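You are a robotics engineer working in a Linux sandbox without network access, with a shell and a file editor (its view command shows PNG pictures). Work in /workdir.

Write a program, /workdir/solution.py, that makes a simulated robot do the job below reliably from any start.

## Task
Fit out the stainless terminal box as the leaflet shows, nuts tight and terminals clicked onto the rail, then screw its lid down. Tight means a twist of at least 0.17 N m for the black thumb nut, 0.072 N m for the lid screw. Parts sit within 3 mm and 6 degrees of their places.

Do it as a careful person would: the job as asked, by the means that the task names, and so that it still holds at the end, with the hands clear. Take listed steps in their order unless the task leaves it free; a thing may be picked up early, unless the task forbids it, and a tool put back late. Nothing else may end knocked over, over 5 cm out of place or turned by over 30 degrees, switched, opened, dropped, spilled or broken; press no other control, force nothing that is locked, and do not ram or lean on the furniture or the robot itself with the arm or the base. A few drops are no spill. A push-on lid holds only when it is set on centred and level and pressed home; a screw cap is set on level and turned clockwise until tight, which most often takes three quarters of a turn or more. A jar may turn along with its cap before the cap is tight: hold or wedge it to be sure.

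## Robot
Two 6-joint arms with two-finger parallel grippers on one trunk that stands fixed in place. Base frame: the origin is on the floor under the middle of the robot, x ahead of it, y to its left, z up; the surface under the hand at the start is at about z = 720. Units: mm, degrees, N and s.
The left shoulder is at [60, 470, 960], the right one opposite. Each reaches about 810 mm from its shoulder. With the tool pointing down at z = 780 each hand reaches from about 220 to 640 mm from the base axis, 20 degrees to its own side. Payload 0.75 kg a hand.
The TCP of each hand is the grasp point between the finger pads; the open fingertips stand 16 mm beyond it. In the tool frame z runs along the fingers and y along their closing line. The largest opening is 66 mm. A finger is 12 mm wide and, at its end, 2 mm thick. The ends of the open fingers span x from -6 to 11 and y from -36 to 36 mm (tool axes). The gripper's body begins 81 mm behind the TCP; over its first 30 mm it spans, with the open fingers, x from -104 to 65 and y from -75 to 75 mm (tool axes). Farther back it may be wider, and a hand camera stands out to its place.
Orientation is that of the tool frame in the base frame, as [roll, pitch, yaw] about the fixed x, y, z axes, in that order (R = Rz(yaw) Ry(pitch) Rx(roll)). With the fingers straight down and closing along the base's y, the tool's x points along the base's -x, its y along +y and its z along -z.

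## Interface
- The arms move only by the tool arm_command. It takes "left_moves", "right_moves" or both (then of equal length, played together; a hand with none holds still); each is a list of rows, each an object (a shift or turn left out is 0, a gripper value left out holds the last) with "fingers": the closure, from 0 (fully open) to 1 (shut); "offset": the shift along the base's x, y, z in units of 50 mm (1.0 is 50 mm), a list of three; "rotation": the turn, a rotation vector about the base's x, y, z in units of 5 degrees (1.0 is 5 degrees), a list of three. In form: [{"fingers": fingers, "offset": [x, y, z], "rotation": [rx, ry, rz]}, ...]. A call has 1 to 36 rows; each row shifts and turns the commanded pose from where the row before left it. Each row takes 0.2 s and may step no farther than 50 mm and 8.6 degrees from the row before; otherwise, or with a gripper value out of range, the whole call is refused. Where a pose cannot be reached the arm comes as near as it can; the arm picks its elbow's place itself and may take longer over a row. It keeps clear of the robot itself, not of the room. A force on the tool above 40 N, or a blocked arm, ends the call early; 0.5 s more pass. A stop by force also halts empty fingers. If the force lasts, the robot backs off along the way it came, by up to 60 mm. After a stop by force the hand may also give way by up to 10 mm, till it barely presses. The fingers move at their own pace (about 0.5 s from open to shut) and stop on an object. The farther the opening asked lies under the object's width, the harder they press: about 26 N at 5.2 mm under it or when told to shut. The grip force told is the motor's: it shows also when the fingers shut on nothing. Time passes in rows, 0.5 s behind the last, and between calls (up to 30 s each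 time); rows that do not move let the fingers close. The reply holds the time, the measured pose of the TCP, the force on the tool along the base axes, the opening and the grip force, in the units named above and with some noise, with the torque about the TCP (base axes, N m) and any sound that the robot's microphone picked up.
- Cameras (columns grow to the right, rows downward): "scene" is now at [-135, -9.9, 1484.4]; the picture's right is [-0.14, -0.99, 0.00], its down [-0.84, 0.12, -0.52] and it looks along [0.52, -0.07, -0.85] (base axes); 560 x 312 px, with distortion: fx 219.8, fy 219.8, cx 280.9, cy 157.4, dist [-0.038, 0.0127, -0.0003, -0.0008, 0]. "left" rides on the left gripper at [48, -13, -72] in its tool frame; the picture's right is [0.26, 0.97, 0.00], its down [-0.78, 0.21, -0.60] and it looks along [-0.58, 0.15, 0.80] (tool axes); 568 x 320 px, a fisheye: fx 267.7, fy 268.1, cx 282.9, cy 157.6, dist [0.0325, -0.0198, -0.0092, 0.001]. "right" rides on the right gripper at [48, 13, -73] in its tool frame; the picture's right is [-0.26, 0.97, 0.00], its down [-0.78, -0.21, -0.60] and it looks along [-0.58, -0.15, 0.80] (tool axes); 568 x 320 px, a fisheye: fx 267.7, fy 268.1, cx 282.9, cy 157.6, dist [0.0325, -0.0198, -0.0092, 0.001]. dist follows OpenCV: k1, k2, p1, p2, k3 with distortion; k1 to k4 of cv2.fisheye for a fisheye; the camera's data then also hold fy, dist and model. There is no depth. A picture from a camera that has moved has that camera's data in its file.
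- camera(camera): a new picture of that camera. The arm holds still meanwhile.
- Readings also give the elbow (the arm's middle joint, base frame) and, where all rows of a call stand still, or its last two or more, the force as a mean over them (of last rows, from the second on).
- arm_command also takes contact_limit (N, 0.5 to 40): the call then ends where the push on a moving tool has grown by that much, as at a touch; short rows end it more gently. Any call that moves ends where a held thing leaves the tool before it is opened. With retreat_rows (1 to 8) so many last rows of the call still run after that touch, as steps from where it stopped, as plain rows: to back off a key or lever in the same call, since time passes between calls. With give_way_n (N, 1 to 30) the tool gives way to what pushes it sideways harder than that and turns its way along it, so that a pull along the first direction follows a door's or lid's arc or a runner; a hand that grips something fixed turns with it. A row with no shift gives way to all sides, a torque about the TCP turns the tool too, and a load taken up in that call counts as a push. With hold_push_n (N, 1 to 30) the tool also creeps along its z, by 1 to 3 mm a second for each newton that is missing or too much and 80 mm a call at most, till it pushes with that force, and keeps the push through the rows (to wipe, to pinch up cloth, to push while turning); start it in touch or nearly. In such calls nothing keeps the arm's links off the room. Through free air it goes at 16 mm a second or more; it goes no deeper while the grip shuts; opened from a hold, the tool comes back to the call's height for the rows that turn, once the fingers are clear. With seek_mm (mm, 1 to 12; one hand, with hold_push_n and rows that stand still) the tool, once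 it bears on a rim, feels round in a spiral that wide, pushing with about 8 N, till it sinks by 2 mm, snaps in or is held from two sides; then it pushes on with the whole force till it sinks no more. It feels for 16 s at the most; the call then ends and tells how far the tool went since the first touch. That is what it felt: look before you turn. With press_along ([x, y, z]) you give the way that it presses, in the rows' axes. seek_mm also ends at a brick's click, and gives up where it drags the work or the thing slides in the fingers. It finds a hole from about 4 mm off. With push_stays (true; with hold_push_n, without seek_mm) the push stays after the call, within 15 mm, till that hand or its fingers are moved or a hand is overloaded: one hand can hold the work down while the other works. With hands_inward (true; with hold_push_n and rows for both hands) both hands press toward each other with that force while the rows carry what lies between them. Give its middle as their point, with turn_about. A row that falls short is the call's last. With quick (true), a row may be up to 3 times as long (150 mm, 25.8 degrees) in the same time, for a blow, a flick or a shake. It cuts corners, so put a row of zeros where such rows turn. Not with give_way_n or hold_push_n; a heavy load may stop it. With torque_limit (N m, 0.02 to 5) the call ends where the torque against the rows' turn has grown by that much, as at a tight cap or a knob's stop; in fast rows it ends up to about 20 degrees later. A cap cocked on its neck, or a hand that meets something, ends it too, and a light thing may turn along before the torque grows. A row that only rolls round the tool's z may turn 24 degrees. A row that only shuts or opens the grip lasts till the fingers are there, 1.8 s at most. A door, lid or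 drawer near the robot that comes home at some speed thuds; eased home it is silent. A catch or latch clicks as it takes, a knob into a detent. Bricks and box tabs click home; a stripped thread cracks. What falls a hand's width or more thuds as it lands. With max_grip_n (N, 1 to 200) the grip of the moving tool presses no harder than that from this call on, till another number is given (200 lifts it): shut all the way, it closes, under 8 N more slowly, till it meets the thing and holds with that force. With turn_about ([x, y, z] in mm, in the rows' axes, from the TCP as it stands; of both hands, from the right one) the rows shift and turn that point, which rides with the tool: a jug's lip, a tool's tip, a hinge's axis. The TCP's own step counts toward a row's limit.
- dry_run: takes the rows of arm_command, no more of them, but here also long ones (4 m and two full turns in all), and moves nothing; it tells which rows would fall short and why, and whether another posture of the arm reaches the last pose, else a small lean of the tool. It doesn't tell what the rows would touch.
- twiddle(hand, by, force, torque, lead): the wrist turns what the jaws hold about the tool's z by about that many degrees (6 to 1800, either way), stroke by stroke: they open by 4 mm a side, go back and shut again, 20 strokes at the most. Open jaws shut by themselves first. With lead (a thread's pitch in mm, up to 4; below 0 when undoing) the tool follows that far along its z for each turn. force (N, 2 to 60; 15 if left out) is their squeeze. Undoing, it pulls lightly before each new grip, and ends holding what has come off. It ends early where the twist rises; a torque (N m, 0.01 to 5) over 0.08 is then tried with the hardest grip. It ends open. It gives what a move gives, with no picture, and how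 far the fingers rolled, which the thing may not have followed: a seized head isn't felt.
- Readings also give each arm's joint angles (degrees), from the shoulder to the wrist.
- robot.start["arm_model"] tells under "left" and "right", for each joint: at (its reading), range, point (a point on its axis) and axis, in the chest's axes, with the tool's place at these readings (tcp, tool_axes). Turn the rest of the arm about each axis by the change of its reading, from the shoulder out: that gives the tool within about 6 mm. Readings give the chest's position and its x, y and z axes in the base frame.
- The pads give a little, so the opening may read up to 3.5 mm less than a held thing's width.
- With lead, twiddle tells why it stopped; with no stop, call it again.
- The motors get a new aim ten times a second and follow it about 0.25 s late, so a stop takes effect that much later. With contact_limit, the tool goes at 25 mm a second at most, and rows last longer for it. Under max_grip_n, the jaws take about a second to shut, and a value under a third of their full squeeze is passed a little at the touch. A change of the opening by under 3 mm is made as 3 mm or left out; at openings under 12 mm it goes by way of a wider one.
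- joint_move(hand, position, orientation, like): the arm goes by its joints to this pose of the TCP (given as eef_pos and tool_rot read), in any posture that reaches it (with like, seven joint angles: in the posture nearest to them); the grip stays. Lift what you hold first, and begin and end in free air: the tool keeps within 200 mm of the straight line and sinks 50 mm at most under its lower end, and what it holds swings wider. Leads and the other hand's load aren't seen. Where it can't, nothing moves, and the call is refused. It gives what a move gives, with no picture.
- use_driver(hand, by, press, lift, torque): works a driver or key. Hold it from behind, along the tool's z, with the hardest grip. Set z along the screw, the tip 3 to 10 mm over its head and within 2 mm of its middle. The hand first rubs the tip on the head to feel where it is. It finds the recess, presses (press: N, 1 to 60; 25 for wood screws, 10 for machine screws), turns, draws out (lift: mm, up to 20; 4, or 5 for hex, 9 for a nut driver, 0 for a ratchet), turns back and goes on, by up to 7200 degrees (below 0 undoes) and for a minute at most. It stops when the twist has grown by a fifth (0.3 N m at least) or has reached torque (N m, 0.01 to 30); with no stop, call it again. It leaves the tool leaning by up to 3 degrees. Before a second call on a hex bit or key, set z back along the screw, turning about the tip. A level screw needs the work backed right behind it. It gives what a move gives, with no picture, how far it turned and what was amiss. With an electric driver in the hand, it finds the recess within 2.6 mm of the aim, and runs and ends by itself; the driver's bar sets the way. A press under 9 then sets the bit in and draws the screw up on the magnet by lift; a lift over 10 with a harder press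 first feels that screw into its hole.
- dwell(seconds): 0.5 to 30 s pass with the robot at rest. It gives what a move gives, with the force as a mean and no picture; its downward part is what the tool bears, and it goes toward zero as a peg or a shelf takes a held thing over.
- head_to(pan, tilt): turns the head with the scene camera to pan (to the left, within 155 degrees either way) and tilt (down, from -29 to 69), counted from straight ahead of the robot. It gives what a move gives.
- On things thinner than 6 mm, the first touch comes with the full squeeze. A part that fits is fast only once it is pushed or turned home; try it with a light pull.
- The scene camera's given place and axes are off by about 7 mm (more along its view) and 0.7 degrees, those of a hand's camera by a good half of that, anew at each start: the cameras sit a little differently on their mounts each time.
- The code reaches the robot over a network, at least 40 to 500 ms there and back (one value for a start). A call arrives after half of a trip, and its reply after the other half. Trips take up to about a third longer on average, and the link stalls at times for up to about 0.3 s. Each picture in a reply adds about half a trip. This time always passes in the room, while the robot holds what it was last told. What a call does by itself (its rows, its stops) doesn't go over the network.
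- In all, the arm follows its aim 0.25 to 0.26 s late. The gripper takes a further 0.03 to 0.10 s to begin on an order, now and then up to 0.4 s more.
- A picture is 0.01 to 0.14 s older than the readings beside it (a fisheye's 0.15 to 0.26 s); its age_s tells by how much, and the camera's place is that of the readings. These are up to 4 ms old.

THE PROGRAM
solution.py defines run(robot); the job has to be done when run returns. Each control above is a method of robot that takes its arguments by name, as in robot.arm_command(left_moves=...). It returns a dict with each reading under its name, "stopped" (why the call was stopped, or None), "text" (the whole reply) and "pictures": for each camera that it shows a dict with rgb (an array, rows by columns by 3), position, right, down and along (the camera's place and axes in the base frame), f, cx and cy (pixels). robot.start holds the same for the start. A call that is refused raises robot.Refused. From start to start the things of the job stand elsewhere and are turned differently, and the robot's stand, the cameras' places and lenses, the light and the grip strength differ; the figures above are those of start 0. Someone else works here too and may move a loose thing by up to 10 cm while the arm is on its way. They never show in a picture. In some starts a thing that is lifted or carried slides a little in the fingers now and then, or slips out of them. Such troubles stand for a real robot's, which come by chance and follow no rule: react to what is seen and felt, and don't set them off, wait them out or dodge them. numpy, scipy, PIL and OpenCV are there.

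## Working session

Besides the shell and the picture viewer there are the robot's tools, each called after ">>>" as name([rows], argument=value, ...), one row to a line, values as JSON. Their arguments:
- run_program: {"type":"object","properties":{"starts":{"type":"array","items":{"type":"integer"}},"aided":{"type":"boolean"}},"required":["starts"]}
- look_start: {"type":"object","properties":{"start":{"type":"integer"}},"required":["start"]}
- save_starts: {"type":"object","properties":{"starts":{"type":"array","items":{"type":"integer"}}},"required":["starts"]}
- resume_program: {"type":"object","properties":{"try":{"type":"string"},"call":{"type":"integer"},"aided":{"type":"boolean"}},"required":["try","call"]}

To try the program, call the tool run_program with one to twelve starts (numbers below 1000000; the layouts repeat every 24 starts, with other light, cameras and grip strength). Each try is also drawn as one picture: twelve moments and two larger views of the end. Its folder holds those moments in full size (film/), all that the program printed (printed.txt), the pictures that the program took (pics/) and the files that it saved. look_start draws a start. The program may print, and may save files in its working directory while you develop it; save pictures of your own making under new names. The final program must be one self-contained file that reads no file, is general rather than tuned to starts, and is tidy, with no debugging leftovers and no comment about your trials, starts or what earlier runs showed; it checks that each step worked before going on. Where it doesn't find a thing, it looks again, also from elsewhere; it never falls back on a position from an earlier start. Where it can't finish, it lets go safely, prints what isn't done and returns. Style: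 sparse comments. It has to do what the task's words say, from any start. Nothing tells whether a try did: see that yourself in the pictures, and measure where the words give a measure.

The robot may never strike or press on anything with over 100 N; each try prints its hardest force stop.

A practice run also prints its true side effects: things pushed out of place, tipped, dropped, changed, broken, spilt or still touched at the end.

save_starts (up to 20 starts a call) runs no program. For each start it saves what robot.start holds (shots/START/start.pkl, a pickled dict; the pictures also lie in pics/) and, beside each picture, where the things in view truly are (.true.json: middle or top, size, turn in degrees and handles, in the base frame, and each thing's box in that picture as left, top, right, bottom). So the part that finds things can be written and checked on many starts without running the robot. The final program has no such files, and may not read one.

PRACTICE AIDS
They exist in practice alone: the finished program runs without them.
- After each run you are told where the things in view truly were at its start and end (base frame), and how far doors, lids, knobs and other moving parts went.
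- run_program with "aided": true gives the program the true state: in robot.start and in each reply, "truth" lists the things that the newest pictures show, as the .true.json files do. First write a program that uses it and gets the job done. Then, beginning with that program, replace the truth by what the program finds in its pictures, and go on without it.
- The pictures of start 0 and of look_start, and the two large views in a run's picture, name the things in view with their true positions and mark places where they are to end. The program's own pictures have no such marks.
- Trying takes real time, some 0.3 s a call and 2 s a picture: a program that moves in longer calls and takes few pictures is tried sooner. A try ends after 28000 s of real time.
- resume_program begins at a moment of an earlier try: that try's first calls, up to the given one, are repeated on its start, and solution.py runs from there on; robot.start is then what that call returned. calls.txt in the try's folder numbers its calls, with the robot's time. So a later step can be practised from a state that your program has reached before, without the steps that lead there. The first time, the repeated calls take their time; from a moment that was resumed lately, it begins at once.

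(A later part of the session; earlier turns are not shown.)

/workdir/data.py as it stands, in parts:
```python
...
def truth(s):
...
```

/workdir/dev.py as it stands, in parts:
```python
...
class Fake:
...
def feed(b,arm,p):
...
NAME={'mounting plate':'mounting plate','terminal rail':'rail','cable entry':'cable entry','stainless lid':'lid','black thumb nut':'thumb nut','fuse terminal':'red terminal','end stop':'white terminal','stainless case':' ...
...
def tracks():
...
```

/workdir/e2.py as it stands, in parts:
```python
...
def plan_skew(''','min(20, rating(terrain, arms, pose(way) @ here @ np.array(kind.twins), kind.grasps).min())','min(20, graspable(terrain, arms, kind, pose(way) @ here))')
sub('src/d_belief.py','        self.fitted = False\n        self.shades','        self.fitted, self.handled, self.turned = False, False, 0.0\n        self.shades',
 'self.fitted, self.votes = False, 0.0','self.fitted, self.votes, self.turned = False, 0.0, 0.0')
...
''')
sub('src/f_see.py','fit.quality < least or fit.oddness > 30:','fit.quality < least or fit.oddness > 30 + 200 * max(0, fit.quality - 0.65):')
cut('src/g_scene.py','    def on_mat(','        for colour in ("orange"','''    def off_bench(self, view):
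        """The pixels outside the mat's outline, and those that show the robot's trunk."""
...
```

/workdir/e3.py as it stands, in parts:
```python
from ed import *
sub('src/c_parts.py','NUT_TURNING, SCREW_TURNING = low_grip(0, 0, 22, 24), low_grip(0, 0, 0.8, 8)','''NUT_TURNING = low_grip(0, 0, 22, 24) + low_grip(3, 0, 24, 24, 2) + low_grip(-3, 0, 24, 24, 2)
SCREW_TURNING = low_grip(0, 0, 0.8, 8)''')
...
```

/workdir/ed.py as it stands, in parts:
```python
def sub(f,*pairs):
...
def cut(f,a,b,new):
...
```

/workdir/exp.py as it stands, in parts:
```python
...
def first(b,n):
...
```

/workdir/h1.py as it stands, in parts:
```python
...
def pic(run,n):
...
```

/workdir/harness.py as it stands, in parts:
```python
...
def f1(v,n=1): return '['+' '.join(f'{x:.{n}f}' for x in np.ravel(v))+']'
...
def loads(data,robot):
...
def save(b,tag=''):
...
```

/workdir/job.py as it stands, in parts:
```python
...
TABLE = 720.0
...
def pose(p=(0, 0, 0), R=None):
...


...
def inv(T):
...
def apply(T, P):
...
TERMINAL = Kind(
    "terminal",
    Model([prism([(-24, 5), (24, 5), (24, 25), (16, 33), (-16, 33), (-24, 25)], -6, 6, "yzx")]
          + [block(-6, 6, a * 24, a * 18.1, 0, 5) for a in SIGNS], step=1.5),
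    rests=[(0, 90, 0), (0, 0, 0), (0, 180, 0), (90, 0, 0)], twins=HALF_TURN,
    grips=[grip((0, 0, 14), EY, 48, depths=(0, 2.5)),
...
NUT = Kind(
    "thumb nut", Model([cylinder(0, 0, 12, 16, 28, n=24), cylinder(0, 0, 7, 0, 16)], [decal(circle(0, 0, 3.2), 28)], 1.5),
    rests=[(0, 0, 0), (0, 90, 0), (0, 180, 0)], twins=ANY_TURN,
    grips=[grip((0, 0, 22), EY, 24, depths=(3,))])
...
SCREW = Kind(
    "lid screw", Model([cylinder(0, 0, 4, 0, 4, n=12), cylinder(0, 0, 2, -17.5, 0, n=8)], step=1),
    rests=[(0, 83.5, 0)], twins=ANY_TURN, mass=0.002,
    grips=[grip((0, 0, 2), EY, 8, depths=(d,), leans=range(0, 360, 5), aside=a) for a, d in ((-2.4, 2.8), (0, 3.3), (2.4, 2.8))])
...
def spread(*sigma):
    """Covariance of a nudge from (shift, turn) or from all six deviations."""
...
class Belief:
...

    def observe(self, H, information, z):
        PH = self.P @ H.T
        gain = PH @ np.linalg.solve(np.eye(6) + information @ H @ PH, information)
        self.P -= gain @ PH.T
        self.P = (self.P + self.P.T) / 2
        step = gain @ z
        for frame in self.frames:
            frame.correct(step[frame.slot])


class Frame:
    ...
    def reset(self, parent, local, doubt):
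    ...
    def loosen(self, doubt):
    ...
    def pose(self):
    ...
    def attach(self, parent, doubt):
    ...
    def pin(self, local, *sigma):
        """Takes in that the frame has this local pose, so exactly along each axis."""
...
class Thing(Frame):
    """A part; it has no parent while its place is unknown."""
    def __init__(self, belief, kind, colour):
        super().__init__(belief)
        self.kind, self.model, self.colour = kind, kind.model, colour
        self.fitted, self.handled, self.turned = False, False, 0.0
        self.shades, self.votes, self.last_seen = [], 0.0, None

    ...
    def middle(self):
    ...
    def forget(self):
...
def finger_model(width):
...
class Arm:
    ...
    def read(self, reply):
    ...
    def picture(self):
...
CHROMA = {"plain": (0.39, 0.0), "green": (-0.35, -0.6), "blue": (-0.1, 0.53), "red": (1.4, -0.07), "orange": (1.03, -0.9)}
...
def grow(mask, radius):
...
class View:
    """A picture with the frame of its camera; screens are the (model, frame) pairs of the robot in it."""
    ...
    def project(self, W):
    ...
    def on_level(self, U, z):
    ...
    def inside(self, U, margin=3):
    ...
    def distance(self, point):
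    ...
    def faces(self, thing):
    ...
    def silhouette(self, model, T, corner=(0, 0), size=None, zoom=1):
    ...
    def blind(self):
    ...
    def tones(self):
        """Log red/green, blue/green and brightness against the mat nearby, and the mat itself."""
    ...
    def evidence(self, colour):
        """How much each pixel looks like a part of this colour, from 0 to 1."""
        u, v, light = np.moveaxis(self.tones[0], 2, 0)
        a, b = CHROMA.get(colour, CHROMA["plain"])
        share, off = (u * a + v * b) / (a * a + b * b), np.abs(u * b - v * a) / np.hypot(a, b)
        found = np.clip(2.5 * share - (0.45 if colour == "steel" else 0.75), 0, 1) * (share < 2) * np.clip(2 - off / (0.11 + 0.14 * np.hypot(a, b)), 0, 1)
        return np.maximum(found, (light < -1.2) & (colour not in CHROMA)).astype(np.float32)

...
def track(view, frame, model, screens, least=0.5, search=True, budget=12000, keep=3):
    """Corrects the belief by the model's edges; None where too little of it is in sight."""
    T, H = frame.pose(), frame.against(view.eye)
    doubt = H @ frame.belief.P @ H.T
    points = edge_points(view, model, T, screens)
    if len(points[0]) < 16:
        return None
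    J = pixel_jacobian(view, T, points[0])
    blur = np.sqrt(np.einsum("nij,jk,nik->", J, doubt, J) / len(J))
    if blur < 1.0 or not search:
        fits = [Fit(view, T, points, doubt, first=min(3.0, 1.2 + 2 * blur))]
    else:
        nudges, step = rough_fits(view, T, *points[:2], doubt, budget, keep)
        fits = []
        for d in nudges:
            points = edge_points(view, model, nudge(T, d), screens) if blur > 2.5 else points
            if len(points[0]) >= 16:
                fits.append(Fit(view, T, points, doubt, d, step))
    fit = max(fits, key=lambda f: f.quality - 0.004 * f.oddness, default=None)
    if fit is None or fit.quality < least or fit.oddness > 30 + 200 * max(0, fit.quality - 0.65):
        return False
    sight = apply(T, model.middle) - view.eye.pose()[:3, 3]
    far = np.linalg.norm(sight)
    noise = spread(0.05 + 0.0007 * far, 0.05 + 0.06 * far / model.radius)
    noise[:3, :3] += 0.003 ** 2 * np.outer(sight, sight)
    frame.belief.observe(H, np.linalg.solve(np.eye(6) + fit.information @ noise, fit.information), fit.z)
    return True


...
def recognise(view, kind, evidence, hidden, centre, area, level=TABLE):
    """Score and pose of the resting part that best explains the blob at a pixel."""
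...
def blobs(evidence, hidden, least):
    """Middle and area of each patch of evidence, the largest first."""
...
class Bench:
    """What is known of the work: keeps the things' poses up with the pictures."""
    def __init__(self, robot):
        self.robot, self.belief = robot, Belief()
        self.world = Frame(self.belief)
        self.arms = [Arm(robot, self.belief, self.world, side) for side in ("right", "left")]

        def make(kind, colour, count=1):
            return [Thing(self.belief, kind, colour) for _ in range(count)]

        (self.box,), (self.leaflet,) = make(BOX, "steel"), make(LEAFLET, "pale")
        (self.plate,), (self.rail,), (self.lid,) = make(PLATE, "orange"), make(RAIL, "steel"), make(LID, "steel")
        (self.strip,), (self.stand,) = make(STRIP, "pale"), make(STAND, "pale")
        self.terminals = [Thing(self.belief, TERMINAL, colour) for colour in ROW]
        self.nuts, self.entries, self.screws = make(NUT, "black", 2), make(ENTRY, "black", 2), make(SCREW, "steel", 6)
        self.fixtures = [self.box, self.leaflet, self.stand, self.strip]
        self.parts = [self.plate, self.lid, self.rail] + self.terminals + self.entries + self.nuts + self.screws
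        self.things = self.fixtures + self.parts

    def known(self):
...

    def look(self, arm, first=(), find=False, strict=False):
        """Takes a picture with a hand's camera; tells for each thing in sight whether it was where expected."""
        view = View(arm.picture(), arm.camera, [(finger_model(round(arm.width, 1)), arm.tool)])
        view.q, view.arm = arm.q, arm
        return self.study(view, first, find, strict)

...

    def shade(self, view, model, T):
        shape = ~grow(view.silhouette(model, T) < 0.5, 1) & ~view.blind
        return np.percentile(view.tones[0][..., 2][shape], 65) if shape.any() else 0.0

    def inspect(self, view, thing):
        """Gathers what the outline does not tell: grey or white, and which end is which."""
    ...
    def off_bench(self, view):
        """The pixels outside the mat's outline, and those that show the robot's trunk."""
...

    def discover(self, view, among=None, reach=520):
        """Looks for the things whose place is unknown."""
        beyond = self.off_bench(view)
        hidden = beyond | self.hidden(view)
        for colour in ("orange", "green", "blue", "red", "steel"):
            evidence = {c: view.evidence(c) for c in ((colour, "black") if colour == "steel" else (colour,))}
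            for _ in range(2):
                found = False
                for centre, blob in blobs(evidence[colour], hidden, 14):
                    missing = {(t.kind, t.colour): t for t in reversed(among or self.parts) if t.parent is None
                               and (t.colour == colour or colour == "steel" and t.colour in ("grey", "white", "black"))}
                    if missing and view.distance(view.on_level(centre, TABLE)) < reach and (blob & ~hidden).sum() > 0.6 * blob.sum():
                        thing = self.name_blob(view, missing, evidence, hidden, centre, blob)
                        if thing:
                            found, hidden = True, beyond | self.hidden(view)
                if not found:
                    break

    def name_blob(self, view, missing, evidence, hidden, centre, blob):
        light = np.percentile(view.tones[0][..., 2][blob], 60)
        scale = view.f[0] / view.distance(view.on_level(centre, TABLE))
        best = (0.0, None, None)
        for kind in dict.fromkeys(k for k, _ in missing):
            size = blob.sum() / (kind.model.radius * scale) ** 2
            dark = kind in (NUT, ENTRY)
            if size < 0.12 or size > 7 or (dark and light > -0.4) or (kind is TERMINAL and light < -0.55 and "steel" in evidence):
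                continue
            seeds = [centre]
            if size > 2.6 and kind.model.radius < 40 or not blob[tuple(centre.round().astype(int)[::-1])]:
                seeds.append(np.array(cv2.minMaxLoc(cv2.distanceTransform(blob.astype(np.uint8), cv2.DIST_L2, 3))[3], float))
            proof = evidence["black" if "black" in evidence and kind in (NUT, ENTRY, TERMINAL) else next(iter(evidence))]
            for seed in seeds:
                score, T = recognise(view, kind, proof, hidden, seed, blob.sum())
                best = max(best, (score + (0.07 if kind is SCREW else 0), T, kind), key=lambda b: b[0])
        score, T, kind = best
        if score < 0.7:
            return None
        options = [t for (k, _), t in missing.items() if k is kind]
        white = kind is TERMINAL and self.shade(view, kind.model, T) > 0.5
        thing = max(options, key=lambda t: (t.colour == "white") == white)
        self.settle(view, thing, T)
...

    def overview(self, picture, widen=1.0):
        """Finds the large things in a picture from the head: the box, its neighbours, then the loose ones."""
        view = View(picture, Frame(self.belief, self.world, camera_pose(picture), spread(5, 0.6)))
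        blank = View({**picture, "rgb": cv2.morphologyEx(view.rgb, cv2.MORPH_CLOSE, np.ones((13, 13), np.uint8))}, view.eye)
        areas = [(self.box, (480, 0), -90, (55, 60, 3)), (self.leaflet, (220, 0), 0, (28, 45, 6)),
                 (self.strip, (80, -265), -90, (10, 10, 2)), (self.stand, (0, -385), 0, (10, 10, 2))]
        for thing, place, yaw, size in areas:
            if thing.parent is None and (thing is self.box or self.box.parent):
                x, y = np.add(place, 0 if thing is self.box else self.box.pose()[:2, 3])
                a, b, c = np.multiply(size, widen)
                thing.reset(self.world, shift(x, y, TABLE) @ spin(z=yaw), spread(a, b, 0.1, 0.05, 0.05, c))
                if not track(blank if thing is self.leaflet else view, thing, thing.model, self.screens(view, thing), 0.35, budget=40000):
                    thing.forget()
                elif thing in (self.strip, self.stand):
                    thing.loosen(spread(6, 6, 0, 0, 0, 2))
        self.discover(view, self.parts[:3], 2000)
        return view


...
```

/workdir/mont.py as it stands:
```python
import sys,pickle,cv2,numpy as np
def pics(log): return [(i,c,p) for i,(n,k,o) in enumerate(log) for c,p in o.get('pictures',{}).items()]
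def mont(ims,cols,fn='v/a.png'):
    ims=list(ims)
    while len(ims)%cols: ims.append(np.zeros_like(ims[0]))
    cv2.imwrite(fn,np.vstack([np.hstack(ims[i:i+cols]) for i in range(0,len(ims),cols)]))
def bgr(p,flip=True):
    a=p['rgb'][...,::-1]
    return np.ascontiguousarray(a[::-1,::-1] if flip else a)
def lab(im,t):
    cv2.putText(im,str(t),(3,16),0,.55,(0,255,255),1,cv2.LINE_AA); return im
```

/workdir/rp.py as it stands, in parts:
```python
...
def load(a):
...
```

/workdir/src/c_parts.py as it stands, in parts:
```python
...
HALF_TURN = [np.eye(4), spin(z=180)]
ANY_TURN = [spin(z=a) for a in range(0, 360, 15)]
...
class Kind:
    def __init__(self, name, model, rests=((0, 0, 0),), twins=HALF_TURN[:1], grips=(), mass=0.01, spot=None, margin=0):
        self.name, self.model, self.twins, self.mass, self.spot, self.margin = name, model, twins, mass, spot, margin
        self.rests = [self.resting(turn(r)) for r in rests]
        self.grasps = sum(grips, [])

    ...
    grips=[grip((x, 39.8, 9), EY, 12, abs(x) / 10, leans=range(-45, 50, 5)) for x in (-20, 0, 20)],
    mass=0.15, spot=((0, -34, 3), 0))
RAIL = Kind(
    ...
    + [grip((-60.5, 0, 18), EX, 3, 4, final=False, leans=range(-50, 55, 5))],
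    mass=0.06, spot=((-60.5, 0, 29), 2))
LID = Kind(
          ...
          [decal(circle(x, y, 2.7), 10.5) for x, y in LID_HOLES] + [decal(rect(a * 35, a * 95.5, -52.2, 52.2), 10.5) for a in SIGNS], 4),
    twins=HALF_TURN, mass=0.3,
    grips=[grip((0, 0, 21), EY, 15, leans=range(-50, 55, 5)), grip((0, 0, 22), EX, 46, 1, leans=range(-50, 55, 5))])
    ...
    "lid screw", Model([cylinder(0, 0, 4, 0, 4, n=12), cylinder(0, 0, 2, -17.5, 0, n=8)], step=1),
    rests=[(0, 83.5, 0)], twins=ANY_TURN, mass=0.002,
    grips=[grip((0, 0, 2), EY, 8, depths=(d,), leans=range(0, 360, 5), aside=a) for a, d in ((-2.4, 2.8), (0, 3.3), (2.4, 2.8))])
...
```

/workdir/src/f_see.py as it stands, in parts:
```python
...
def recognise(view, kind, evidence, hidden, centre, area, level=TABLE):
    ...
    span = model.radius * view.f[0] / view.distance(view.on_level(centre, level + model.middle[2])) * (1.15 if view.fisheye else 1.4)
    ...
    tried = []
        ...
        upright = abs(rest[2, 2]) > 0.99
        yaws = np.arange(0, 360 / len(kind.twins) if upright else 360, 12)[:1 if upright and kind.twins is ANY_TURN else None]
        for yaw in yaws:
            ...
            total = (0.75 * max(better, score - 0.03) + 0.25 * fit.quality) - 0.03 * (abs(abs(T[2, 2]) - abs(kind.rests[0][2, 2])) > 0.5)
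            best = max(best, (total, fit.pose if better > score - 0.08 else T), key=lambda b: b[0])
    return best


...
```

View /workdir/v/a.png

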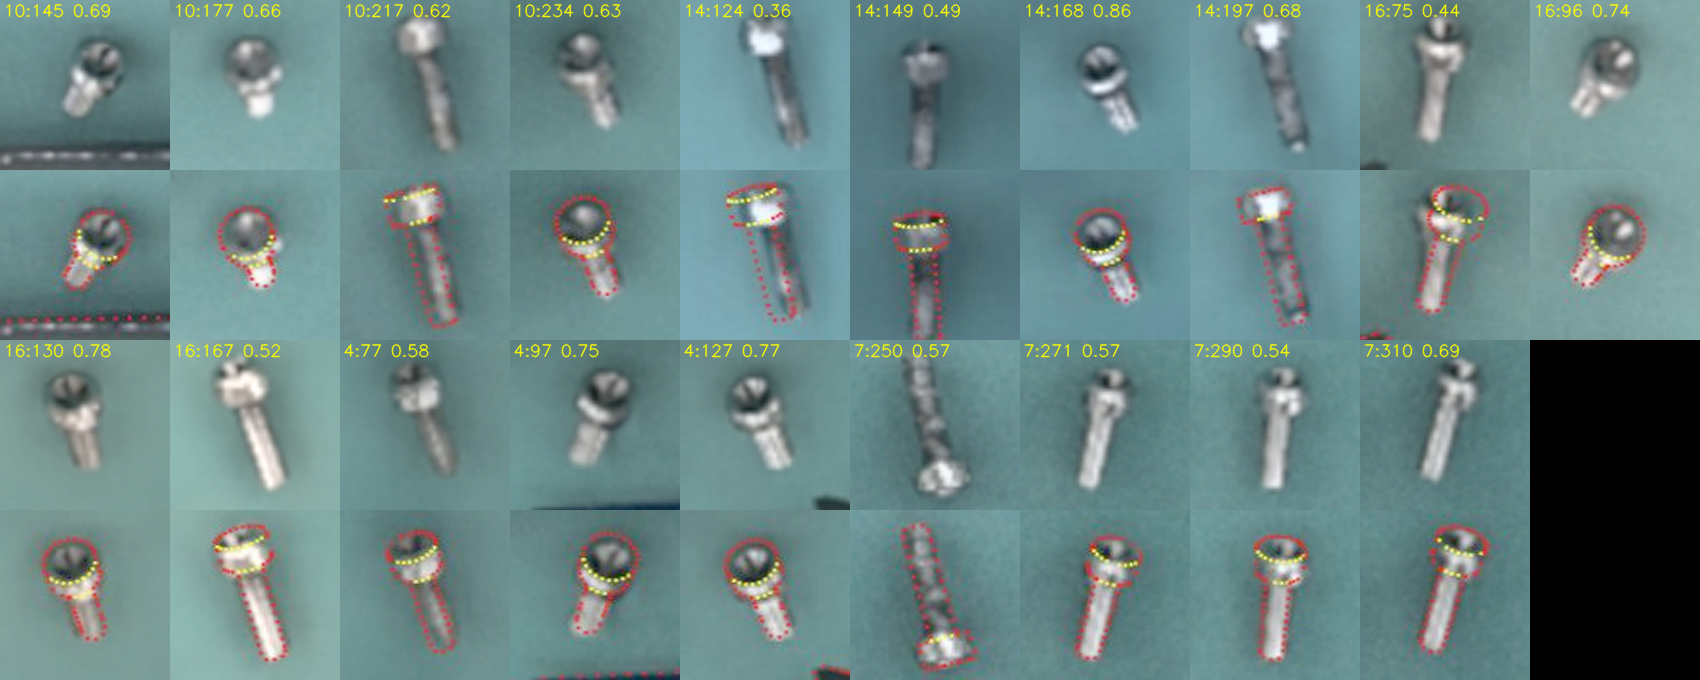

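```bash
cd /workdir && rm -rf src_018 && cp -r src src_018 && cp job.py job_018.py && cat ed.py && cat > e1.py <<'E'
from ed import *
sub('src/f_see.py',
'''        found = np.clip(2.5 * share - (0.45 if colour == "steel" else 0.75), 0, 1) * (share < 2) * np.clip(2 - off / (0.11 + 0.14 * np.hypot(a, b)), 0, 1)
''','''        if colour in CHROMA:
            off, share = off / np.maximum(share, 1), np.minimum(share, 1)
        found = np.clip(2.5 * share - (0.45 if colour == "steel" else 0.75), 0, 1) * (share < 2) * np.clip(2 - off / (0.11 + 0.14 * np.hypot(a, b)), 0, 1)
''',
'''"""Corrects the belief by the model's edges; None where too little of it is in sight."""''',
'''"""Corrects the belief by the model's edges and tells how well they fit; None where too little is in sight."""''',
'''fit.information), fit.z)
    return True''','''fit.information), fit.z)
    return fit.quality''')
sub('src/d_belief.py',
'''    def observe(self, H, information, z):''',
'''    def save(self):
        return self.P.copy(), [dict(vars(f)) for f in self.frames]

    def restore(self, saved):
        self.P = saved[0].copy()
        for frame, values in zip(self.frames, saved[1]):
            vars(frame).update(values)

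    def observe(self, H, information, z):''',
'''self.fitted, self.handled, self.turned = False, False, 0.0''','''self.fitted, self.handled, self.turned, self.failures = False, False, 0.0, 0''')
cut('src/g_scene.py','    def look(self, arm','    def shade(self',
'''    def snap(self, arm):
        view = View(arm.picture(), arm.camera, [(finger_model(round(arm.width, 1)), arm.tool)])
        view.q, view.arm = arm.q, arm
        return view

    def look(self, arm, first=(), find=False):
        """Takes a picture with a hand's camera; tells for each thing in sight whether it was where expected."""
        return self.study(self.snap(arm), first, find)

    def check_fingers(self, view):
        fingers, tool = view.screens[0]
        if view.arm.held is None and view.arm.width > 25:
            track(view, tool, fingers, [], 0.6)

    def study(self, view, first, find):
        self.view = view
        self.check_fingers(view)
        things = [t for t in self.known() if t is not self.leaflet and not (t.fitted and t.kind in (NUT, SCREW)) and view.faces(t)
                  and view.distance(t.middle()) < 420 + t.model.radius]
        seen = {}
        for thing in sorted(things, key=lambda t: (first.index(t) if t in first else len(first), view.distance(t.middle()) / t.model.radius))[:None if find else 8]:
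            seen[thing] = self.follow(view, thing, thing in first and find)
        if find or any(t.parent is None for t in seen):
            self.discover(view)
        return seen

    def follow(self, view, thing, closely):
        """Tracks a thing; a loose one that does not look as it should is forgotten."""
        screens = self.screens(view, thing)
        if thing in (self.strip, self.stand):
            thing.loosen(spread(0.7, 0.7, 0.2, 0, 0, 0.3))
        if thing.parent is not self.world or thing in self.fixtures:
            return track(view, thing, thing.model, screens, 0.36 if thing.colour in ("steel", "black") else 0.55)
        for slack, least in ((0.1, 0.55), (5, 0.45))[closely:]:
            doubt = spread(slack, slack, 0, 0, 0, min(12, 40 * slack / thing.model.radius))
            thing.loosen(doubt)
            quality = track(view, thing, thing.model, screens, least, keep=5)
            if quality:
                break
            thing.loosen(-doubt)
        if (quality or 0) < 0.8:
            likeness = self.likeness(view, thing)
            self.note(view, thing, quality, likeness)
            if closely and quality is False or likeness is not None and likeness < (0.5 if quality else 0.7):
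                thing.forget()
                return False
        if quality:
            self.inspect(view, thing)
        return quality

    def note(self, *a):
        pass

    def hidden(self, view, but=None):
        masks = [view.silhouette(t.model, t.pose()) for t in self.known() if t is not but and view.faces(t)]
        return view.blind | grow(sum(masks, np.zeros(view.blind.shape)) > 0, 2)

    def likeness(self, view, thing):
        """How well the thing's colour fills its silhouette and no more; None where much of it is hidden."""
        shape, shown = view.silhouette(thing.model, thing.pose()) > 0.5, ~self.hidden(view, thing)
        if (shape & shown).sum() < max(25, 0.6 * shape.sum()) or not view.inside(view.project(thing.middle())):
            return None
        evidence, rim = view.evidence(thing.colour) * shown, grow(shape, int(2 + np.sqrt(shape.sum()) / 9)) & ~shape
        return evidence[shape].sum() / ((shape & shown).sum() + evidence[rim].sum()) + 0.15 * (thing.colour == "steel")

''')
cut('src/g_scene.py','    def discover(self','    def overview(self',
'''    def discover(self, view, among=None, reach=520):
        """Looks for the things whose place is unknown."""
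        beyond = self.off_bench(view)
        hidden = beyond | self.hidden(view)
        for colours in (["orange"], ["green"], ["blue"], ["red"], ["steel", "black", "grey", "white"]):
            evidence = {c: view.evidence(c) for c in colours}
            for _ in range(2):
                before = hidden
                for centre, blob in blobs(evidence[colours[0]], hidden, 14):
                    missing = [t for t in among or self.parts if t.parent is None and t.colour in colours]
                    if missing and view.distance(view.on_level(centre, TABLE)) < reach and (blob & ~hidden).sum() > 0.6 * blob.sum():
                        if self.name_blob(view, missing, evidence, hidden, centre, blob):
                            hidden = beyond | self.hidden(view)
                if hidden is before:
                    break

    def name_blob(self, view, missing, evidence, hidden, centre, blob):
        light = np.percentile(view.tones[0][..., 2][blob], 60)
        scale = view.f[0] / view.distance(view.on_level(centre, TABLE))
        best = (0.0, None, None)
        for kind, colour in {t.kind: t.colour for t in missing}.items():
            size = blob.sum() / (kind.model.radius * scale) ** 2
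            if size < 0.12 or size > 7 or (light > -0.4 if colour == "black" else light < -0.55 and colour in ("grey", "white")):
                continue
            if kind is SCREW and (grow(blob, 2) & hidden).any():
                continue
            seeds = [centre]
            if size > 2.6 and kind.model.radius < 40 or not blob[tuple(centre.round().astype(int)[::-1])]:
                seeds.append(np.array(cv2.minMaxLoc(cv2.distanceTransform(blob.astype(np.uint8), cv2.DIST_L2, 3))[3], float))
            for seed in seeds:
                score, T = recognise(view, kind, evidence[colour], hidden, seed, blob.sum())
                best = max(best, (score + (0.07 if kind is SCREW else 0), T, kind), key=lambda b: b[0])
        score, T, kind = best
        if score < 0.7:
            return False
        white = kind is TERMINAL and self.shade(view, kind.model, T) > 0.5
        place = apply(T, kind.model.middle)
        self.settle(view, min((t for t in missing if t.kind is kind), key=lambda t: (
            (t.colour == "white") != white, 130 if t.last_seen is None else np.linalg.norm(t.last_seen - place))), T)
        return True

    def settle(self, view, thing, T):
        """Enters a thing that rests on the table about at T."""
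        thing.reset(view.eye, inv(view.eye.pose()) @ T, spread(0, 0))
        thing.attach(self.world, spread(4, 4, 20, 5, 5, 5))
        thing.pin(thing.local, 1e3, 1e3, 0.15, 0.2, 0.2, 1e3)
        thing.shades = []
        if track(view, thing, thing.model, self.screens(view, thing), 0.4, search=thing.model.radius > 40):
            self.inspect(view, thing)

''')
sub('src/g_scene.py','make(SCREW, "steel", 6)','make(SCREW, "steel", 8)')
E
python e1.py && sh build.sh && cat > c5.py <<'E'
# survey replay with statistics of follow()
from h1 import *
from dev import feed,Fake,truth
def adopt(b):
    for t in b.things: t.__dict__.setdefault('failures',0)
    while len(b.screws)<8:
        t=Thing(b.belief,SCREW,'steel'); b.screws.append(t); b.parts.append(t); b.things.append(t)
    return b
def right(t,tr):
    return min([np.linalg.norm(t.middle()[:2]-u['centre'][:2]) for u in tr if dev.NAME.get(u['name'],u['name'])==str(t)]+[999])
if __name__=='__main__':
  ST=[]
  for run in sys.argv[2:]:
    s=int(run.split('start')[1]); f=min(glob.glob(f'runs/{run}/state_*.pkl'),key=lambda f:int(f.split('_')[-1][:-4])); N=int(f.split('_')[-1][:-4]); tr=truth(s%24)
    b=adopt(loads(open(f,'rb').read(),Fake(s%24))); t0=time.time()
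    for t in b.parts: t.forget(); t.last_seen=None
    f=[p for p in sorted(glob.glob(f'runs/{run}/pics/*scene.png'))][-1]; d=json.load(open(f[:-4]+'.json')); d['rgb']=cv2.imread(f)[...,::-1].copy()
    b.overview(d)
    for n in sorted(int(x[-8:-4]) for x in glob.glob(f'runs/{run}/ov/*.jpg')):
        if n>N: break
        Bench.note=lambda b,v,t,q,l:ST.append((run,n,str(t),right(t,tr),q,l,v.distance(t.middle())))
        p,side=pic(run,n); arm=next(a for a in b.arms if a.side==side); feed(b,arm,p); arm.width=66.; b.look(arm,find=True)
    print(run,f'{time.time()-t0:.0f}s miss',[str(t) for t in b.parts if t.parent is None and t.kind is not SCREW],'wrong',[(str(t),f1(t.middle()[:2],0)) for t in b.parts if t.parent is not None and t.kind is not SCREW and right(t,tr)>14],'screws',*[f1(t.middle()[:2],0) for t in b.screws if t.parent],flush=True)
  pickle.dump(ST,open(sys.argv[1],'wb'))
E
(python c5.py st1.pkl 018_start{0,1,4,7,9,10,13,14,16,21,22} > o1.txt 2>&1 &) ; python c5.py st2.pkl $(cd runs; ls -d 017_*) > o2.txt 2>&1; sleep 20; cat o1.txt o2.txt
```

```text
def sub(f,*pairs):
    f='/workdir/'+f; s=open(f).read()
    for a,b in zip(pairs[::2],pairs[1::2]):
        assert s.count(a)==1,(f,s.count(a),a); s=s.replace(a,b)
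    open(f,'w').write(s)
def cut(f,a,b,new):
    f='/workdir/'+f; s=open(f).read(); assert s.count(a)==1,(f,s.count(a),a); i=s.index(a); j=s.index(b,i+1) if b else len(s)
    open(f,'w').write(s[:i]+new+s[j:])
018_start0 34s miss ['grey terminal'] wrong [] screws [499 -345] [361 -558] [600 -366] [240 -464]
018_start1 35s miss [] wrong [] screws [342 -304] [392 -422] [333 -516] [344 -437]
018_start4 38s miss [] wrong [] screws [465 -143] [393 -314] [526 -356] [339 -267]
018_start7 34s miss [] wrong [] screws [594 -144] [341 10] [492 -123] [456 -254]
018_start9 30s miss [] wrong [] screws [595 -280] [251 -363]
018_start10 30s miss [] wrong [] screws [474 203] [498 -247] [621 -404]
018_start13 27s miss [] wrong [] screws [437 -200] [506 -343] [728 -405] [507 -276]
018_start14 27s miss [] wrong [('grey terminal', '[745 102]'), ('thumb nut', '[327 4]')] screws [506 -294] [601 -115] [433 -457] [649 -277]
018_start16 35s miss ['rail'] wrong [('thumb nut', '[485 -380]')] screws [230 -310] [294 11] [515 -342] [583 -168]
018_start21 32s miss [] wrong [] screws [537 -211] [528 -244] [502 -309] [641 -80]
018_start22 40s miss ['rail'] wrong [('grey terminal', '[273 148]'), ('grey terminal', '[255 125]'), ('grey terminal', '[208 -46]'), ('white terminal', '[206 73]')] screws [551 -77] [533 130] [421 -160] [547 -329]
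017_start11 44s miss [] wrong [] screws [601 87] [241 -350] [473 -239] [571 -274]
017_start16 34s miss [] wrong [] screws [584 -169] [516 -344] [291 16] [229 -309]
017_start17 30s miss [] wrong [] screws [537 82] [242 -393] [459 -429]
017_start18 35s miss ['thumb nut'] wrong [] screws [480 -222] [272 -319]
017_start2 34s miss [] wrong [] screws [582 -138] [362 -465] [189 -462] [538 -188]
017_start3 38s miss ['green terminal'] wrong [] screws [368 -349] [309 -112]
017_start4 28s miss [] wrong [] screws [465 -145] [339 -270] [393 -316]
017_start5 22s miss [] wrong [] screws [548 -93] [465 -159] [535 -190] [682 -363]
017_start6 30s miss [] wrong [] screws [628 63] [600 -213] [291 -356]
017_start8 35s miss ['cable entry'] wrong [('thumb nut', '[585 -105]')] screws [356 -152] [288 -380] [572 8]
017_start9 27s miss [] wrong [] screws [596 -277] [249 -362]
```

```bash
cd /workdir && grep -rhoi "[a-z ]*screw[a-z ]*" runs/01[5-8]*/printed.txt runs/0*/pics/*.true.json shots/*/pics/*.true.json 2>/dev/null | sort | uniq -c | sort -rn | head; grep -h "TRUE" runs/018_start16/log.txt | tail -2 | cut -c1-300; cat > c6.py <<'E'
import pickle,numpy as np
ST=pickle.load(open('st1.pkl','rb'))+pickle.load(open('st2.pkl','rb'))
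for name in sorted({s[2] for s in ST}):
    for ok in (True,False):
        S=[s for s in ST if s[2]==name and (s[3]<14)==ok and s[5] is not None]
        a=sorted(s[5] for s in S if s[4]); b=sorted(s[5] for s in S if not s[4])
        f=lambda a:' '.join(f'{x:.2f}' for x in a[:7])+(f' .. {a[-1]:.2f} n{len(a)}' if len(a)>7 else '')
        if S: print(name,'OK' if ok else 'WRONG','| tracked',f(a),'| untracked',f(b))
for s in ST:
    if s[2]=='rail' and s[5] is not None and s[5]<.72: print(s)
E
python c6.py
```

```text
     40 no room for the lid screw
     34 the lid screw is not where it was
     21 GAVE UP tightening lid screw 
     20 GAVE UP lid screw 
      5 the lid screw does not get tight
      3 the fingers missed the lid screw
      3 lid screw
      2 the lid screw does not go in
      1 the lid screw needs another grasp
      1 the fingers do not get hold of the lid screw
269 583   TRUE nless lid [414 100 804] y90 t0 | lid screw [352 208 793] y-137 t0
346 839   TRUE nless lid [414 101 804] y90 t0 | lid screw [352 -8 793] y-76 t0
blue terminal OK | tracked 0.83 0.86 0.90 0.91 0.94 0.94 0.95 .. 0.96 n9 | untracked 
cable entry OK | tracked 0.63 0.68 0.70 0.72 0.77 0.78 0.78 .. 0.89 n18 | untracked 0.58
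cable entry WRONG | tracked 0.69 0.73 | untracked 
green terminal OK | tracked 0.93 0.96 | untracked 
grey terminal OK | tracked 0.87 0.88 0.90 0.90 0.90 0.91 0.91 .. 0.96 n20 | untracked 0.57
grey terminal WRONG | tracked 0.64 0.65 0.67 0.67 0.69 0.72 0.72 .. 0.93 n12 | untracked 0.53 0.60 0.72
lid OK | tracked 1.11 1.13 1.13 1.14 | untracked 
lid screw OK | tracked 0.85 | untracked 
lid screw WRONG | tracked 0.34 0.43 0.47 0.47 0.49 0.49 0.50 .. 0.95 n107 | untracked 
mounting plate OK | tracked 0.66 0.79 0.82 0.85 0.86 0.91 | untracked 
rail OK | tracked 0.97 0.97 0.99 1.02 1.02 1.04 1.04 .. 1.12 n12 | untracked 
red terminal OK | tracked 0.92 0.94 | untracked 
thumb nut OK | tracked 0.69 0.70 0.70 0.72 0.75 0.79 0.81 .. 0.88 n13 | untracked 
thumb nut WRONG | tracked 0.48 0.60 0.63 0.67 0.67 0.67 | untracked 0.08
white terminal OK | tracked 0.80 0.85 0.85 0.87 0.91 0.91 0.92 .. 0.95 n20 | untracked 
white terminal WRONG | tracked 0.61 0.67 0.70 0.72 0.74 0.77 | untracked 0.56
```

View /workdir/runs/018_start16/film.png

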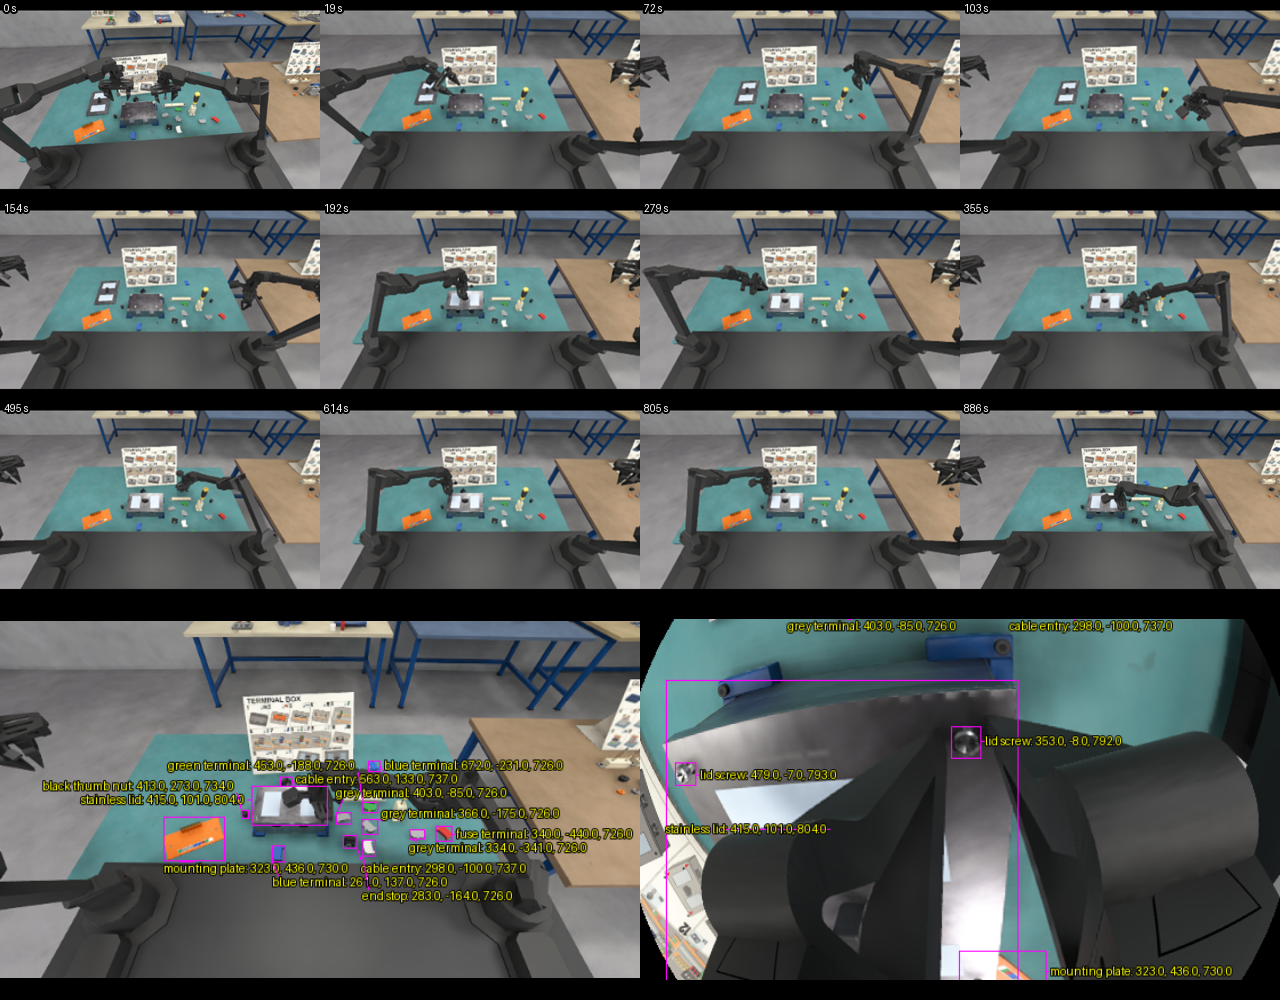

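```bash
cd /workdir && cat > c7.py <<'E'
from c5 import *
D=[]; last=[]
rec=job.recognise
def r2(view,kind,ev,hid,centre,area,*a):
    r=rec(view,kind,ev,hid,centre,area,*a); last.append((r[0],kind,r[1],area,ev,hid)); return r
job.recognise=r2
st=Bench.settle
def s2(b,v,t,T):
    sc,kind,_,area,ev,hid=next(x for x in last if x[2] is T); last.clear(); dev.tracks(); st(b,v,t,T); tk=dev.tracks()
    shape=v.silhouette(t.model,t.pose())>.5
    tr=TR[0]; ok=min([np.linalg.norm(t.middle()[:2]-u['centre'][:2]) for u in tr if dev.NAME.get(u['name'],u['name']).split()[-1]==str(t).split()[-1]]+[999])<16
    D.append((RUN[0],str(t),ok,sc,float(tk.split()[-1].split('/')[0]) if tk else 0,area/max(1,(shape&~hid).sum()),(shape&~hid).sum()/max(1,shape.sum()),v.distance(t.middle()),t.middle()[:2].round()))
Bench.settle=s2; TR=[0]; RUN=[0]
for run in sys.argv[2:]:
    s=int(run.split('start')[1]); f=min(glob.glob(f'runs/{run}/state_*.pkl'),key=lambda f:int(f.split('_')[-1][:-4])); N=int(f.split('_')[-1][:-4]); TR[0]=truth(s%24)
    b=adopt(loads(open(f,'rb').read(),Fake(s%24)))
    for n in sorted(int(x[-8:-4]) for x in glob.glob(f'runs/{run}/ov/*.jpg')):
        if n>N: break
        if n<20: continue
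        for t in b.parts[2:]: t.forget()
        RUN[0]=f'{run}:{n}'; p,side=pic(run,n); arm=next(a for a in b.arms if a.side==side); feed(b,arm,p); arm.width=66.; b.look(arm,find=True)
pickle.dump(D,open(sys.argv[1],'wb'))
E
(python c7.py d1.pkl 018_start{0,1,7,9,10,13,14,16} > o1.txt 2>&1 &) ; timeout 560 python c7.py d2.pkl 018_start{21,22} 017_start{11,17,18,2,3,8} > o2.txt 2>&1; sleep 15; cat o1.txt o2.txt; ls -la d1.pkl d2.pkl
```

```text
-rw-r--r-- 1 agent agent 48390 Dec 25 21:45 d1.pkl
-rw-r--r-- 1 agent agent 49000 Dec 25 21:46 d2.pkl
```

```bash
cd /workdir && cat > c8.py <<'E'
import pickle,numpy as np
D=pickle.load(open('d1.pkl','rb'))+pickle.load(open('d2.pkl','rb'))
k=lambda d:'colour' if d[1].split()[0] in('red','green','blue') else 'pale' if 'terminal' in d[1] else d[1]
for name in sorted({k(d) for d in D}):
    S=[d for d in D if k(d)==name and (d[2] or name=='lid screw')]; A=np.array([d[3:8] for d in S])
    print(name,len(S),'score/q/area/shown/dist pct 1,5,20,50,95:',*[np.percentile(A[:,i],(1,5,20,50,95)).round(2) for i in range(4)])
    if name!='lid screw':
        for d in D:
            if k(d)==name and not d[2]: print('   WRONG',d[0][4:],d[1][:5],*np.round(d[3:8],2),d[8])
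E
python c8.py
```

```text
cable entry 61 score/q/area/shown/dist pct 1,5,20,50,95: [0.71 0.72 0.77 0.82 0.89] [0.48 0.77 0.82 0.88 0.96] [0.71 0.74 0.81 0.84 0.93] [0.72 0.78 0.92 1.   1.  ]
   WRONG start16:45 cable 0.74 0.6 0.86 0.78 348.98 [569. 148.]
   WRONG start8:27 cable 0.84 0.91 0.95 1.0 309.01 [588. -92.]
colour 192 score/q/area/shown/dist pct 1,5,20,50,95: [0.78 0.82 0.86 0.9  0.93] [0.7  0.8  0.86 0.91 0.97] [0.81 0.84 0.88 0.92 0.98] [0.65 0.76 0.94 1.   1.  ]
lid screw 94 score/q/area/shown/dist pct 1,5,20,50,95: [0.65 0.66 0.67 0.71 0.75] [0.54 0.64 0.69 0.75 0.94] [0.66 0.67 0.76 0.85 1.02] [1. 1. 1. 1. 1.]
pale 155 score/q/area/shown/dist pct 1,5,20,50,95: [0.71 0.8  0.87 0.89 0.94] [0.4  0.73 0.8  0.87 0.96] [0.89 0.92 0.96 1.01 1.11] [0.65 0.73 0.91 1.   1.  ]
   WRONG start0:37 grey  0.73 0.74 1.64 1.0 268.34 [ 603. -159.]
   WRONG start1:27 grey  0.74 0.49 3.62 1.0 327.28 [285.  -0.]
   WRONG start1:27 grey  0.73 0.53 2.79 0.96 332.83 [270.  47.]
   WRONG start1:29 grey  0.71 0.52 1.83 0.98 266.04 [290.   2.]
   WRONG start7:21 grey  0.77 0.69 1.01 0.66 425.19 [293.  37.]
   WRONG start7:46 grey  0.7 0.46 1.4 0.89 318.65 [295. 176.]
   WRONG start7:49 grey  0.7 0.42 1.87 0.91 397.44 [279. 127.]
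   WRONG start9:23 grey  0.8 0.65 1.08 0.95 322.75 [274. -63.]
   WRONG start9:39 white 0.71 0.62 3.21 1.0 315.41 [276. -65.]
   WRONG start10:29 grey  0.74 0.56 3.2 1.0 408.05 [277.  44.]
   WRONG start10:29 grey  0.71 0.54 2.2 1.0 416.24 [314. 137.]
   WRONG start10:37 grey  0.75 0.62 1.19 1.0 280.95 [ 238. -305.]
   WRONG start13:21 grey  0.72 0.55 1.23 1.0 344.03 [364. -31.]
   WRONG start14:26 grey  0.73 0.58 1.22 1.0 330.76 [284. 117.]
   WRONG start14:31 grey  0.71 0.54 4.02 0.78 387.31 [269. -10.]
   WRONG start14:33 grey  0.74 0.5 2.26 0.91 349.92 [ 678. -303.]
   WRONG start16:36 grey  0.71 0.61 1.66 0.81 356.58 [772. 286.]
   WRONG start21:41 grey  0.71 0.36 1.64 0.78 379.13 [862. 124.]
   WRONG start22:30 grey  0.75 0.69 1.95 1.0 379.67 [296. 176.]
   WRONG start22:30 grey  0.8 0.57 1.02 0.97 401.97 [257. 135.]
   WRONG start22:42 grey  0.74 0.63 2.76 0.98 469.4 [205.  77.]
   WRONG start11:26 grey  0.71 0.51 2.14 1.0 380.0 [259. 183.]
   WRONG start11:26 grey  0.7 0.54 1.38 0.81 368.87 [272. 130.]
   WRONG start11:39 grey  0.73 0.44 4.61 0.81 324.19 [ 640. -198.]
   WRONG start11:39 grey  0.76 0.59 3.11 0.77 323.49 [ 636. -161.]
   WRONG start2:25 grey  0.75 0.48 2.58 0.89 319.2 [ 621. -271.]
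   WRONG start2:33 grey  0.7 0.35 0.97 1.0 294.89 [ 283. -251.]
   WRONG start3:26 grey  0.75 0.59 1.85 0.92 309.3 [296. 229.]
   WRONG start8:27 grey  0.74 0.57 2.07 1.0 326.92 [338.  85.]
   WRONG start8:27 grey  0.74 0.56 1.2 0.86 332.72 [304.  50.]
   WRONG start8:35 grey  0.72 0.45 2.88 0.99 323.91 [306.  48.]
rail 21 score/q/area/shown/dist pct 1,5,20,50,95: [0.7  0.72 0.75 0.79 0.93] [0.65 0.69 0.77 0.88 0.96] [0.83 0.88 0.91 0.96 1.01] [0.7  0.73 0.83 0.95 1.  ]
   WRONG start13:26 rail 0.74 0.84 0.99 0.83 237.6 [373.  15.]
   WRONG start21:28 rail 0.7 0.65 0.82 0.73 276.36 [353.  10.]
thumb nut 69 score/q/area/shown/dist pct 1,5,20,50,95: [0.71 0.74 0.82 0.86 0.9 ] [0.83 0.86 0.91 0.94 0.98] [0.69 0.75 0.81 0.85 0.97] [0.65 0.71 0.92 1.   1.  ]
   WRONG start0:23 thumb 0.73 0.54 1.39 0.81 306.22 [ 593. -169.]
```

```bash
cd /workdir && cat > e2.py <<'E'
from ed import *
sub('src/c_parts.py',
'''mass=0.01, spot=None, margin=0):
        self.name, self.model, self.twins, self.mass, self.spot, self.margin = name, model, twins, mass, spot, margin
''','''mass=0.01, spot=None, margin=0, clarity=1.0):
        self.name, self.model, self.twins, self.mass = name, model, twins, mass
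        self.spot, self.margin, self.clarity = spot, margin, clarity
''',
'mass=0.15, spot=((0, -34, 3), 0))','mass=0.15, spot=((0, -34, 3), 0), clarity=0.85)',
'mass=0.06, spot=((-60.5, 0, 29), 2))','mass=0.06, spot=((-60.5, 0, 29), 2), clarity=0.85)',
'twins=HALF_TURN, mass=0.3,','twins=HALF_TURN, mass=0.3, clarity=0.85,',
'twins=ANY_TURN, mass=0.002,','twins=ANY_TURN, mass=0.002, clarity=0.7,')
sub('src/f_see.py',
'360 / len(kind.twins) if upright else 360, 12)','360 / len(kind.twins) if upright else 360, 12 if model.radius < 40 else 5)',
'''            best = max(best, (total, fit.pose if better > score - 0.08 else T), key=lambda b: b[0])
''','''            if fit.quality > 0.7 * kind.clarity:
                best = max(best, (total, fit.pose if better > score - 0.08 else T), key=lambda b: b[0])
''')
sub('src/g_scene.py',
'''        if (quality or 0) < 0.8:
            likeness = self.likeness(view, thing)
            self.note(view, thing, quality, likeness)
            if closely and quality is False or likeness is not None and likeness < (0.5 if quality else 0.7):
''','''        clarity = thing.kind.clarity
        if (quality or 0) < 0.8 * clarity:
            likeness = self.likeness(view, thing)
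            if closely and quality is False or likeness is not None and likeness + (quality or 0.45 * clarity) < 1.33 * clarity:
''',
'''    def note(self, *a):
        pass

''','',
'(score + (0.07 if kind is SCREW else 0), T, kind)','(score + 0.25 * (1 - kind.clarity), T, kind)')
E
python e2.py && sh build.sh && (python c5.py st1.pkl 018_start{0,1,4,7,9,10,13,14,16,21,22} > o1.txt 2>&1 &) ; sleep 3; cd /workdir; python c5.py st2.pkl $(cd runs; ls -d 017_*) > o2.txt 2>&1; sleep 25; cat o1.txt o2.txt
```

```text
018_start0 25s miss ['grey terminal'] wrong [] screws [499 -345] [361 -558] [600 -366] [240 -465]
018_start1 28s miss [] wrong [] screws [342 -304] [392 -422] [333 -516] [345 -437]
018_start4 29s miss [] wrong [] screws [465 -147] [393 -314] [526 -356] [340 -267]
018_start7 43s miss [] wrong [] screws [594 -145] [342 10] [492 -123] [456 -255]
018_start9 28s miss [] wrong [] screws [595 -280] [251 -363]
018_start10 27s miss [] wrong [] screws [498 -247] [621 -404] [474 203] [481 -94]
018_start13 29s miss [] wrong [] screws [436 -200] [505 -344] [727 -405] [507 -277]
018_start14 34s miss [] wrong [('thumb nut', '[327 4]')] screws [505 -294] [601 -116] [433 -457] [649 -277]
018_start16 48s miss ['rail'] wrong [] screws [230 -310] [294 11] [515 -342] [583 -168]
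018_start21 38s miss [] wrong [] screws [537 -211] [528 -244] [502 -309] [640 -80]
018_start22 48s miss [] wrong [] screws [553 -78] [533 132] [420 -160] [545 -328]
017_start11 33s miss [] wrong [] screws [600 87] [241 -350] [473 -239] [571 -274]
017_start16 26s miss [] wrong [] screws [291 17] [584 -169] [516 -344] [230 -309]
017_start17 31s miss [] wrong [] screws [537 82] [242 -393] [458 -429]
017_start18 39s miss ['thumb nut'] wrong [] screws [426 -237] [480 -222] [272 -319] [255 -113]
017_start2 39s miss [] wrong [] screws [582 -139] [539 -188] [361 -465] [189 -462]
017_start3 39s miss ['green terminal'] wrong [] screws [487 -113] [369 -351] [309 -112]
017_start4 32s miss [] wrong [] screws [465 -145] [339 -270] [392 -315]
017_start5 28s miss [] wrong [] screws [548 -93] [464 -160] [534 -191] [681 -364]
017_start6 35s miss [] wrong [] screws [627 63] [600 -213] [291 -356]
017_start8 31s miss [] wrong [('cable entry', '[587 -93]')] screws [356 -151] [288 -379] [572 8]
017_start9 29s miss [] wrong [] screws [596 -277] [249 -362]
```

```bash
cd /workdir && python - <<'E'
from data import *
for s,names in ((14,('nut',)),(8,('entry',)),(0,('grey',)),(16,('rail',)),(18,('nut',)),(3,('green',))):
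    print(s,[(t['name'][:8],t['centre'],t['yaw'],t['tilt']) for t in truth(s) if any(n in t['name'] for n in names)])
E
cat > c9.py <<'E'
# crops of a point in all survey pictures, with what recognise says
from c5 import *
from mont import *
rec=job.recognise; LOGS=[]
def r2(view,kind,ev,hid,centre,area,*a):
    dev.FITS.clear(); r=rec(view,kind,ev,hid,centre,area,*a)
    if np.linalg.norm(view.on_level(centre,P[2])-P)<RAD: LOGS.append(f'{kind.name[:5]} {r[0]:.2f} q{max([f[0] for f in dev.FITS]+[0]):.2f}')
    return r
job.recognise=r2; rows=[]
for arg in sys.argv[1:]:
  run,P,RAD=arg.split(':'); P=np.array(eval(P),float); RAD=float(RAD); ims=[]
  s=int(run.split('start')[1]); f=min(glob.glob(f'runs/{run}/state_*.pkl'),key=lambda f:int(f.split('_')[-1][:-4])); N=int(f.split('_')[-1][:-4])
  for n in sorted(int(x[-8:-4]) for x in glob.glob(f'runs/{run}/ov/*.jpg')):
    if n>N: break
    b=adopt(loads(open(f,'rb').read(),Fake(s%24)))
    for t in b.parts:
        if t.parent is not None and np.linalg.norm(t.middle()-P)<RAD: t.forget()
    p,side=pic(run,n); arm=next(a for a in b.arms if a.side==side); feed(b,arm,p); arm.width=66.
    v=View(p,arm.camera,[(finger_model(66.),arm.tool)]); c=v.project(P)
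    if not v.inside(c,0) or v.distance(P)>520: continue
    LOGS.clear(); b.look(arm,find=True); v=b.view; h=b.hidden(v); ob=b.off_bench(v)
    print(run,n,f'{v.distance(P):.0f}',LOGS)
    im=v.rgb[...,::-1].copy(); im2=im.copy(); im2[h]=im2[h]//2+(0,0,100); im2[ob]=im2[ob]//2+(100,0,0); z=2.4 if RAD<50 else .8
    M=np.array([[z,0,80-z*c[0]],[0,z,80-z*c[1]]],np.float32); ims.append(np.vstack([lab(cv2.warpAffine(im,M,(160,160)),f'{s}:{n}'),cv2.warpAffine(im2,M,(160,160))]))
  rows+=(ims+[np.zeros((320,160,3),np.uint8)]*5)[:5]
mont(rows,10)
E
```

```text
14 [('black th', [338.0, -9.0, 734.0], -177.0, 0), ('black th', [241.0, -172.0, 734.0], -112.0, 0)]
8 [('cable en', [253.0, -437.0, 737.0], -98.0, 0)]
0 [('grey ter', [281.0, -165.0, 726.0], 86.0, 90), ('grey ter', [299.0, -256.0, 726.0], -145.0, 90), ('grey ter', [212.0, -548.0, 726.0], -169.0, 90)]
16 [('terminal', [192.0, 139.0, 737.0], -89.0, 0)]
18 [('black th', [459.0, -165.0, 734.0], 110.0, 0), ('black th', [258.0, -529.0, 734.0], 1.0, 0)]
3 [('green te', [625.0, -268.0, 726.0], -31.0, 90), ('green te', [529.0, -297.0, 736.0], -163.0, 0)]
```

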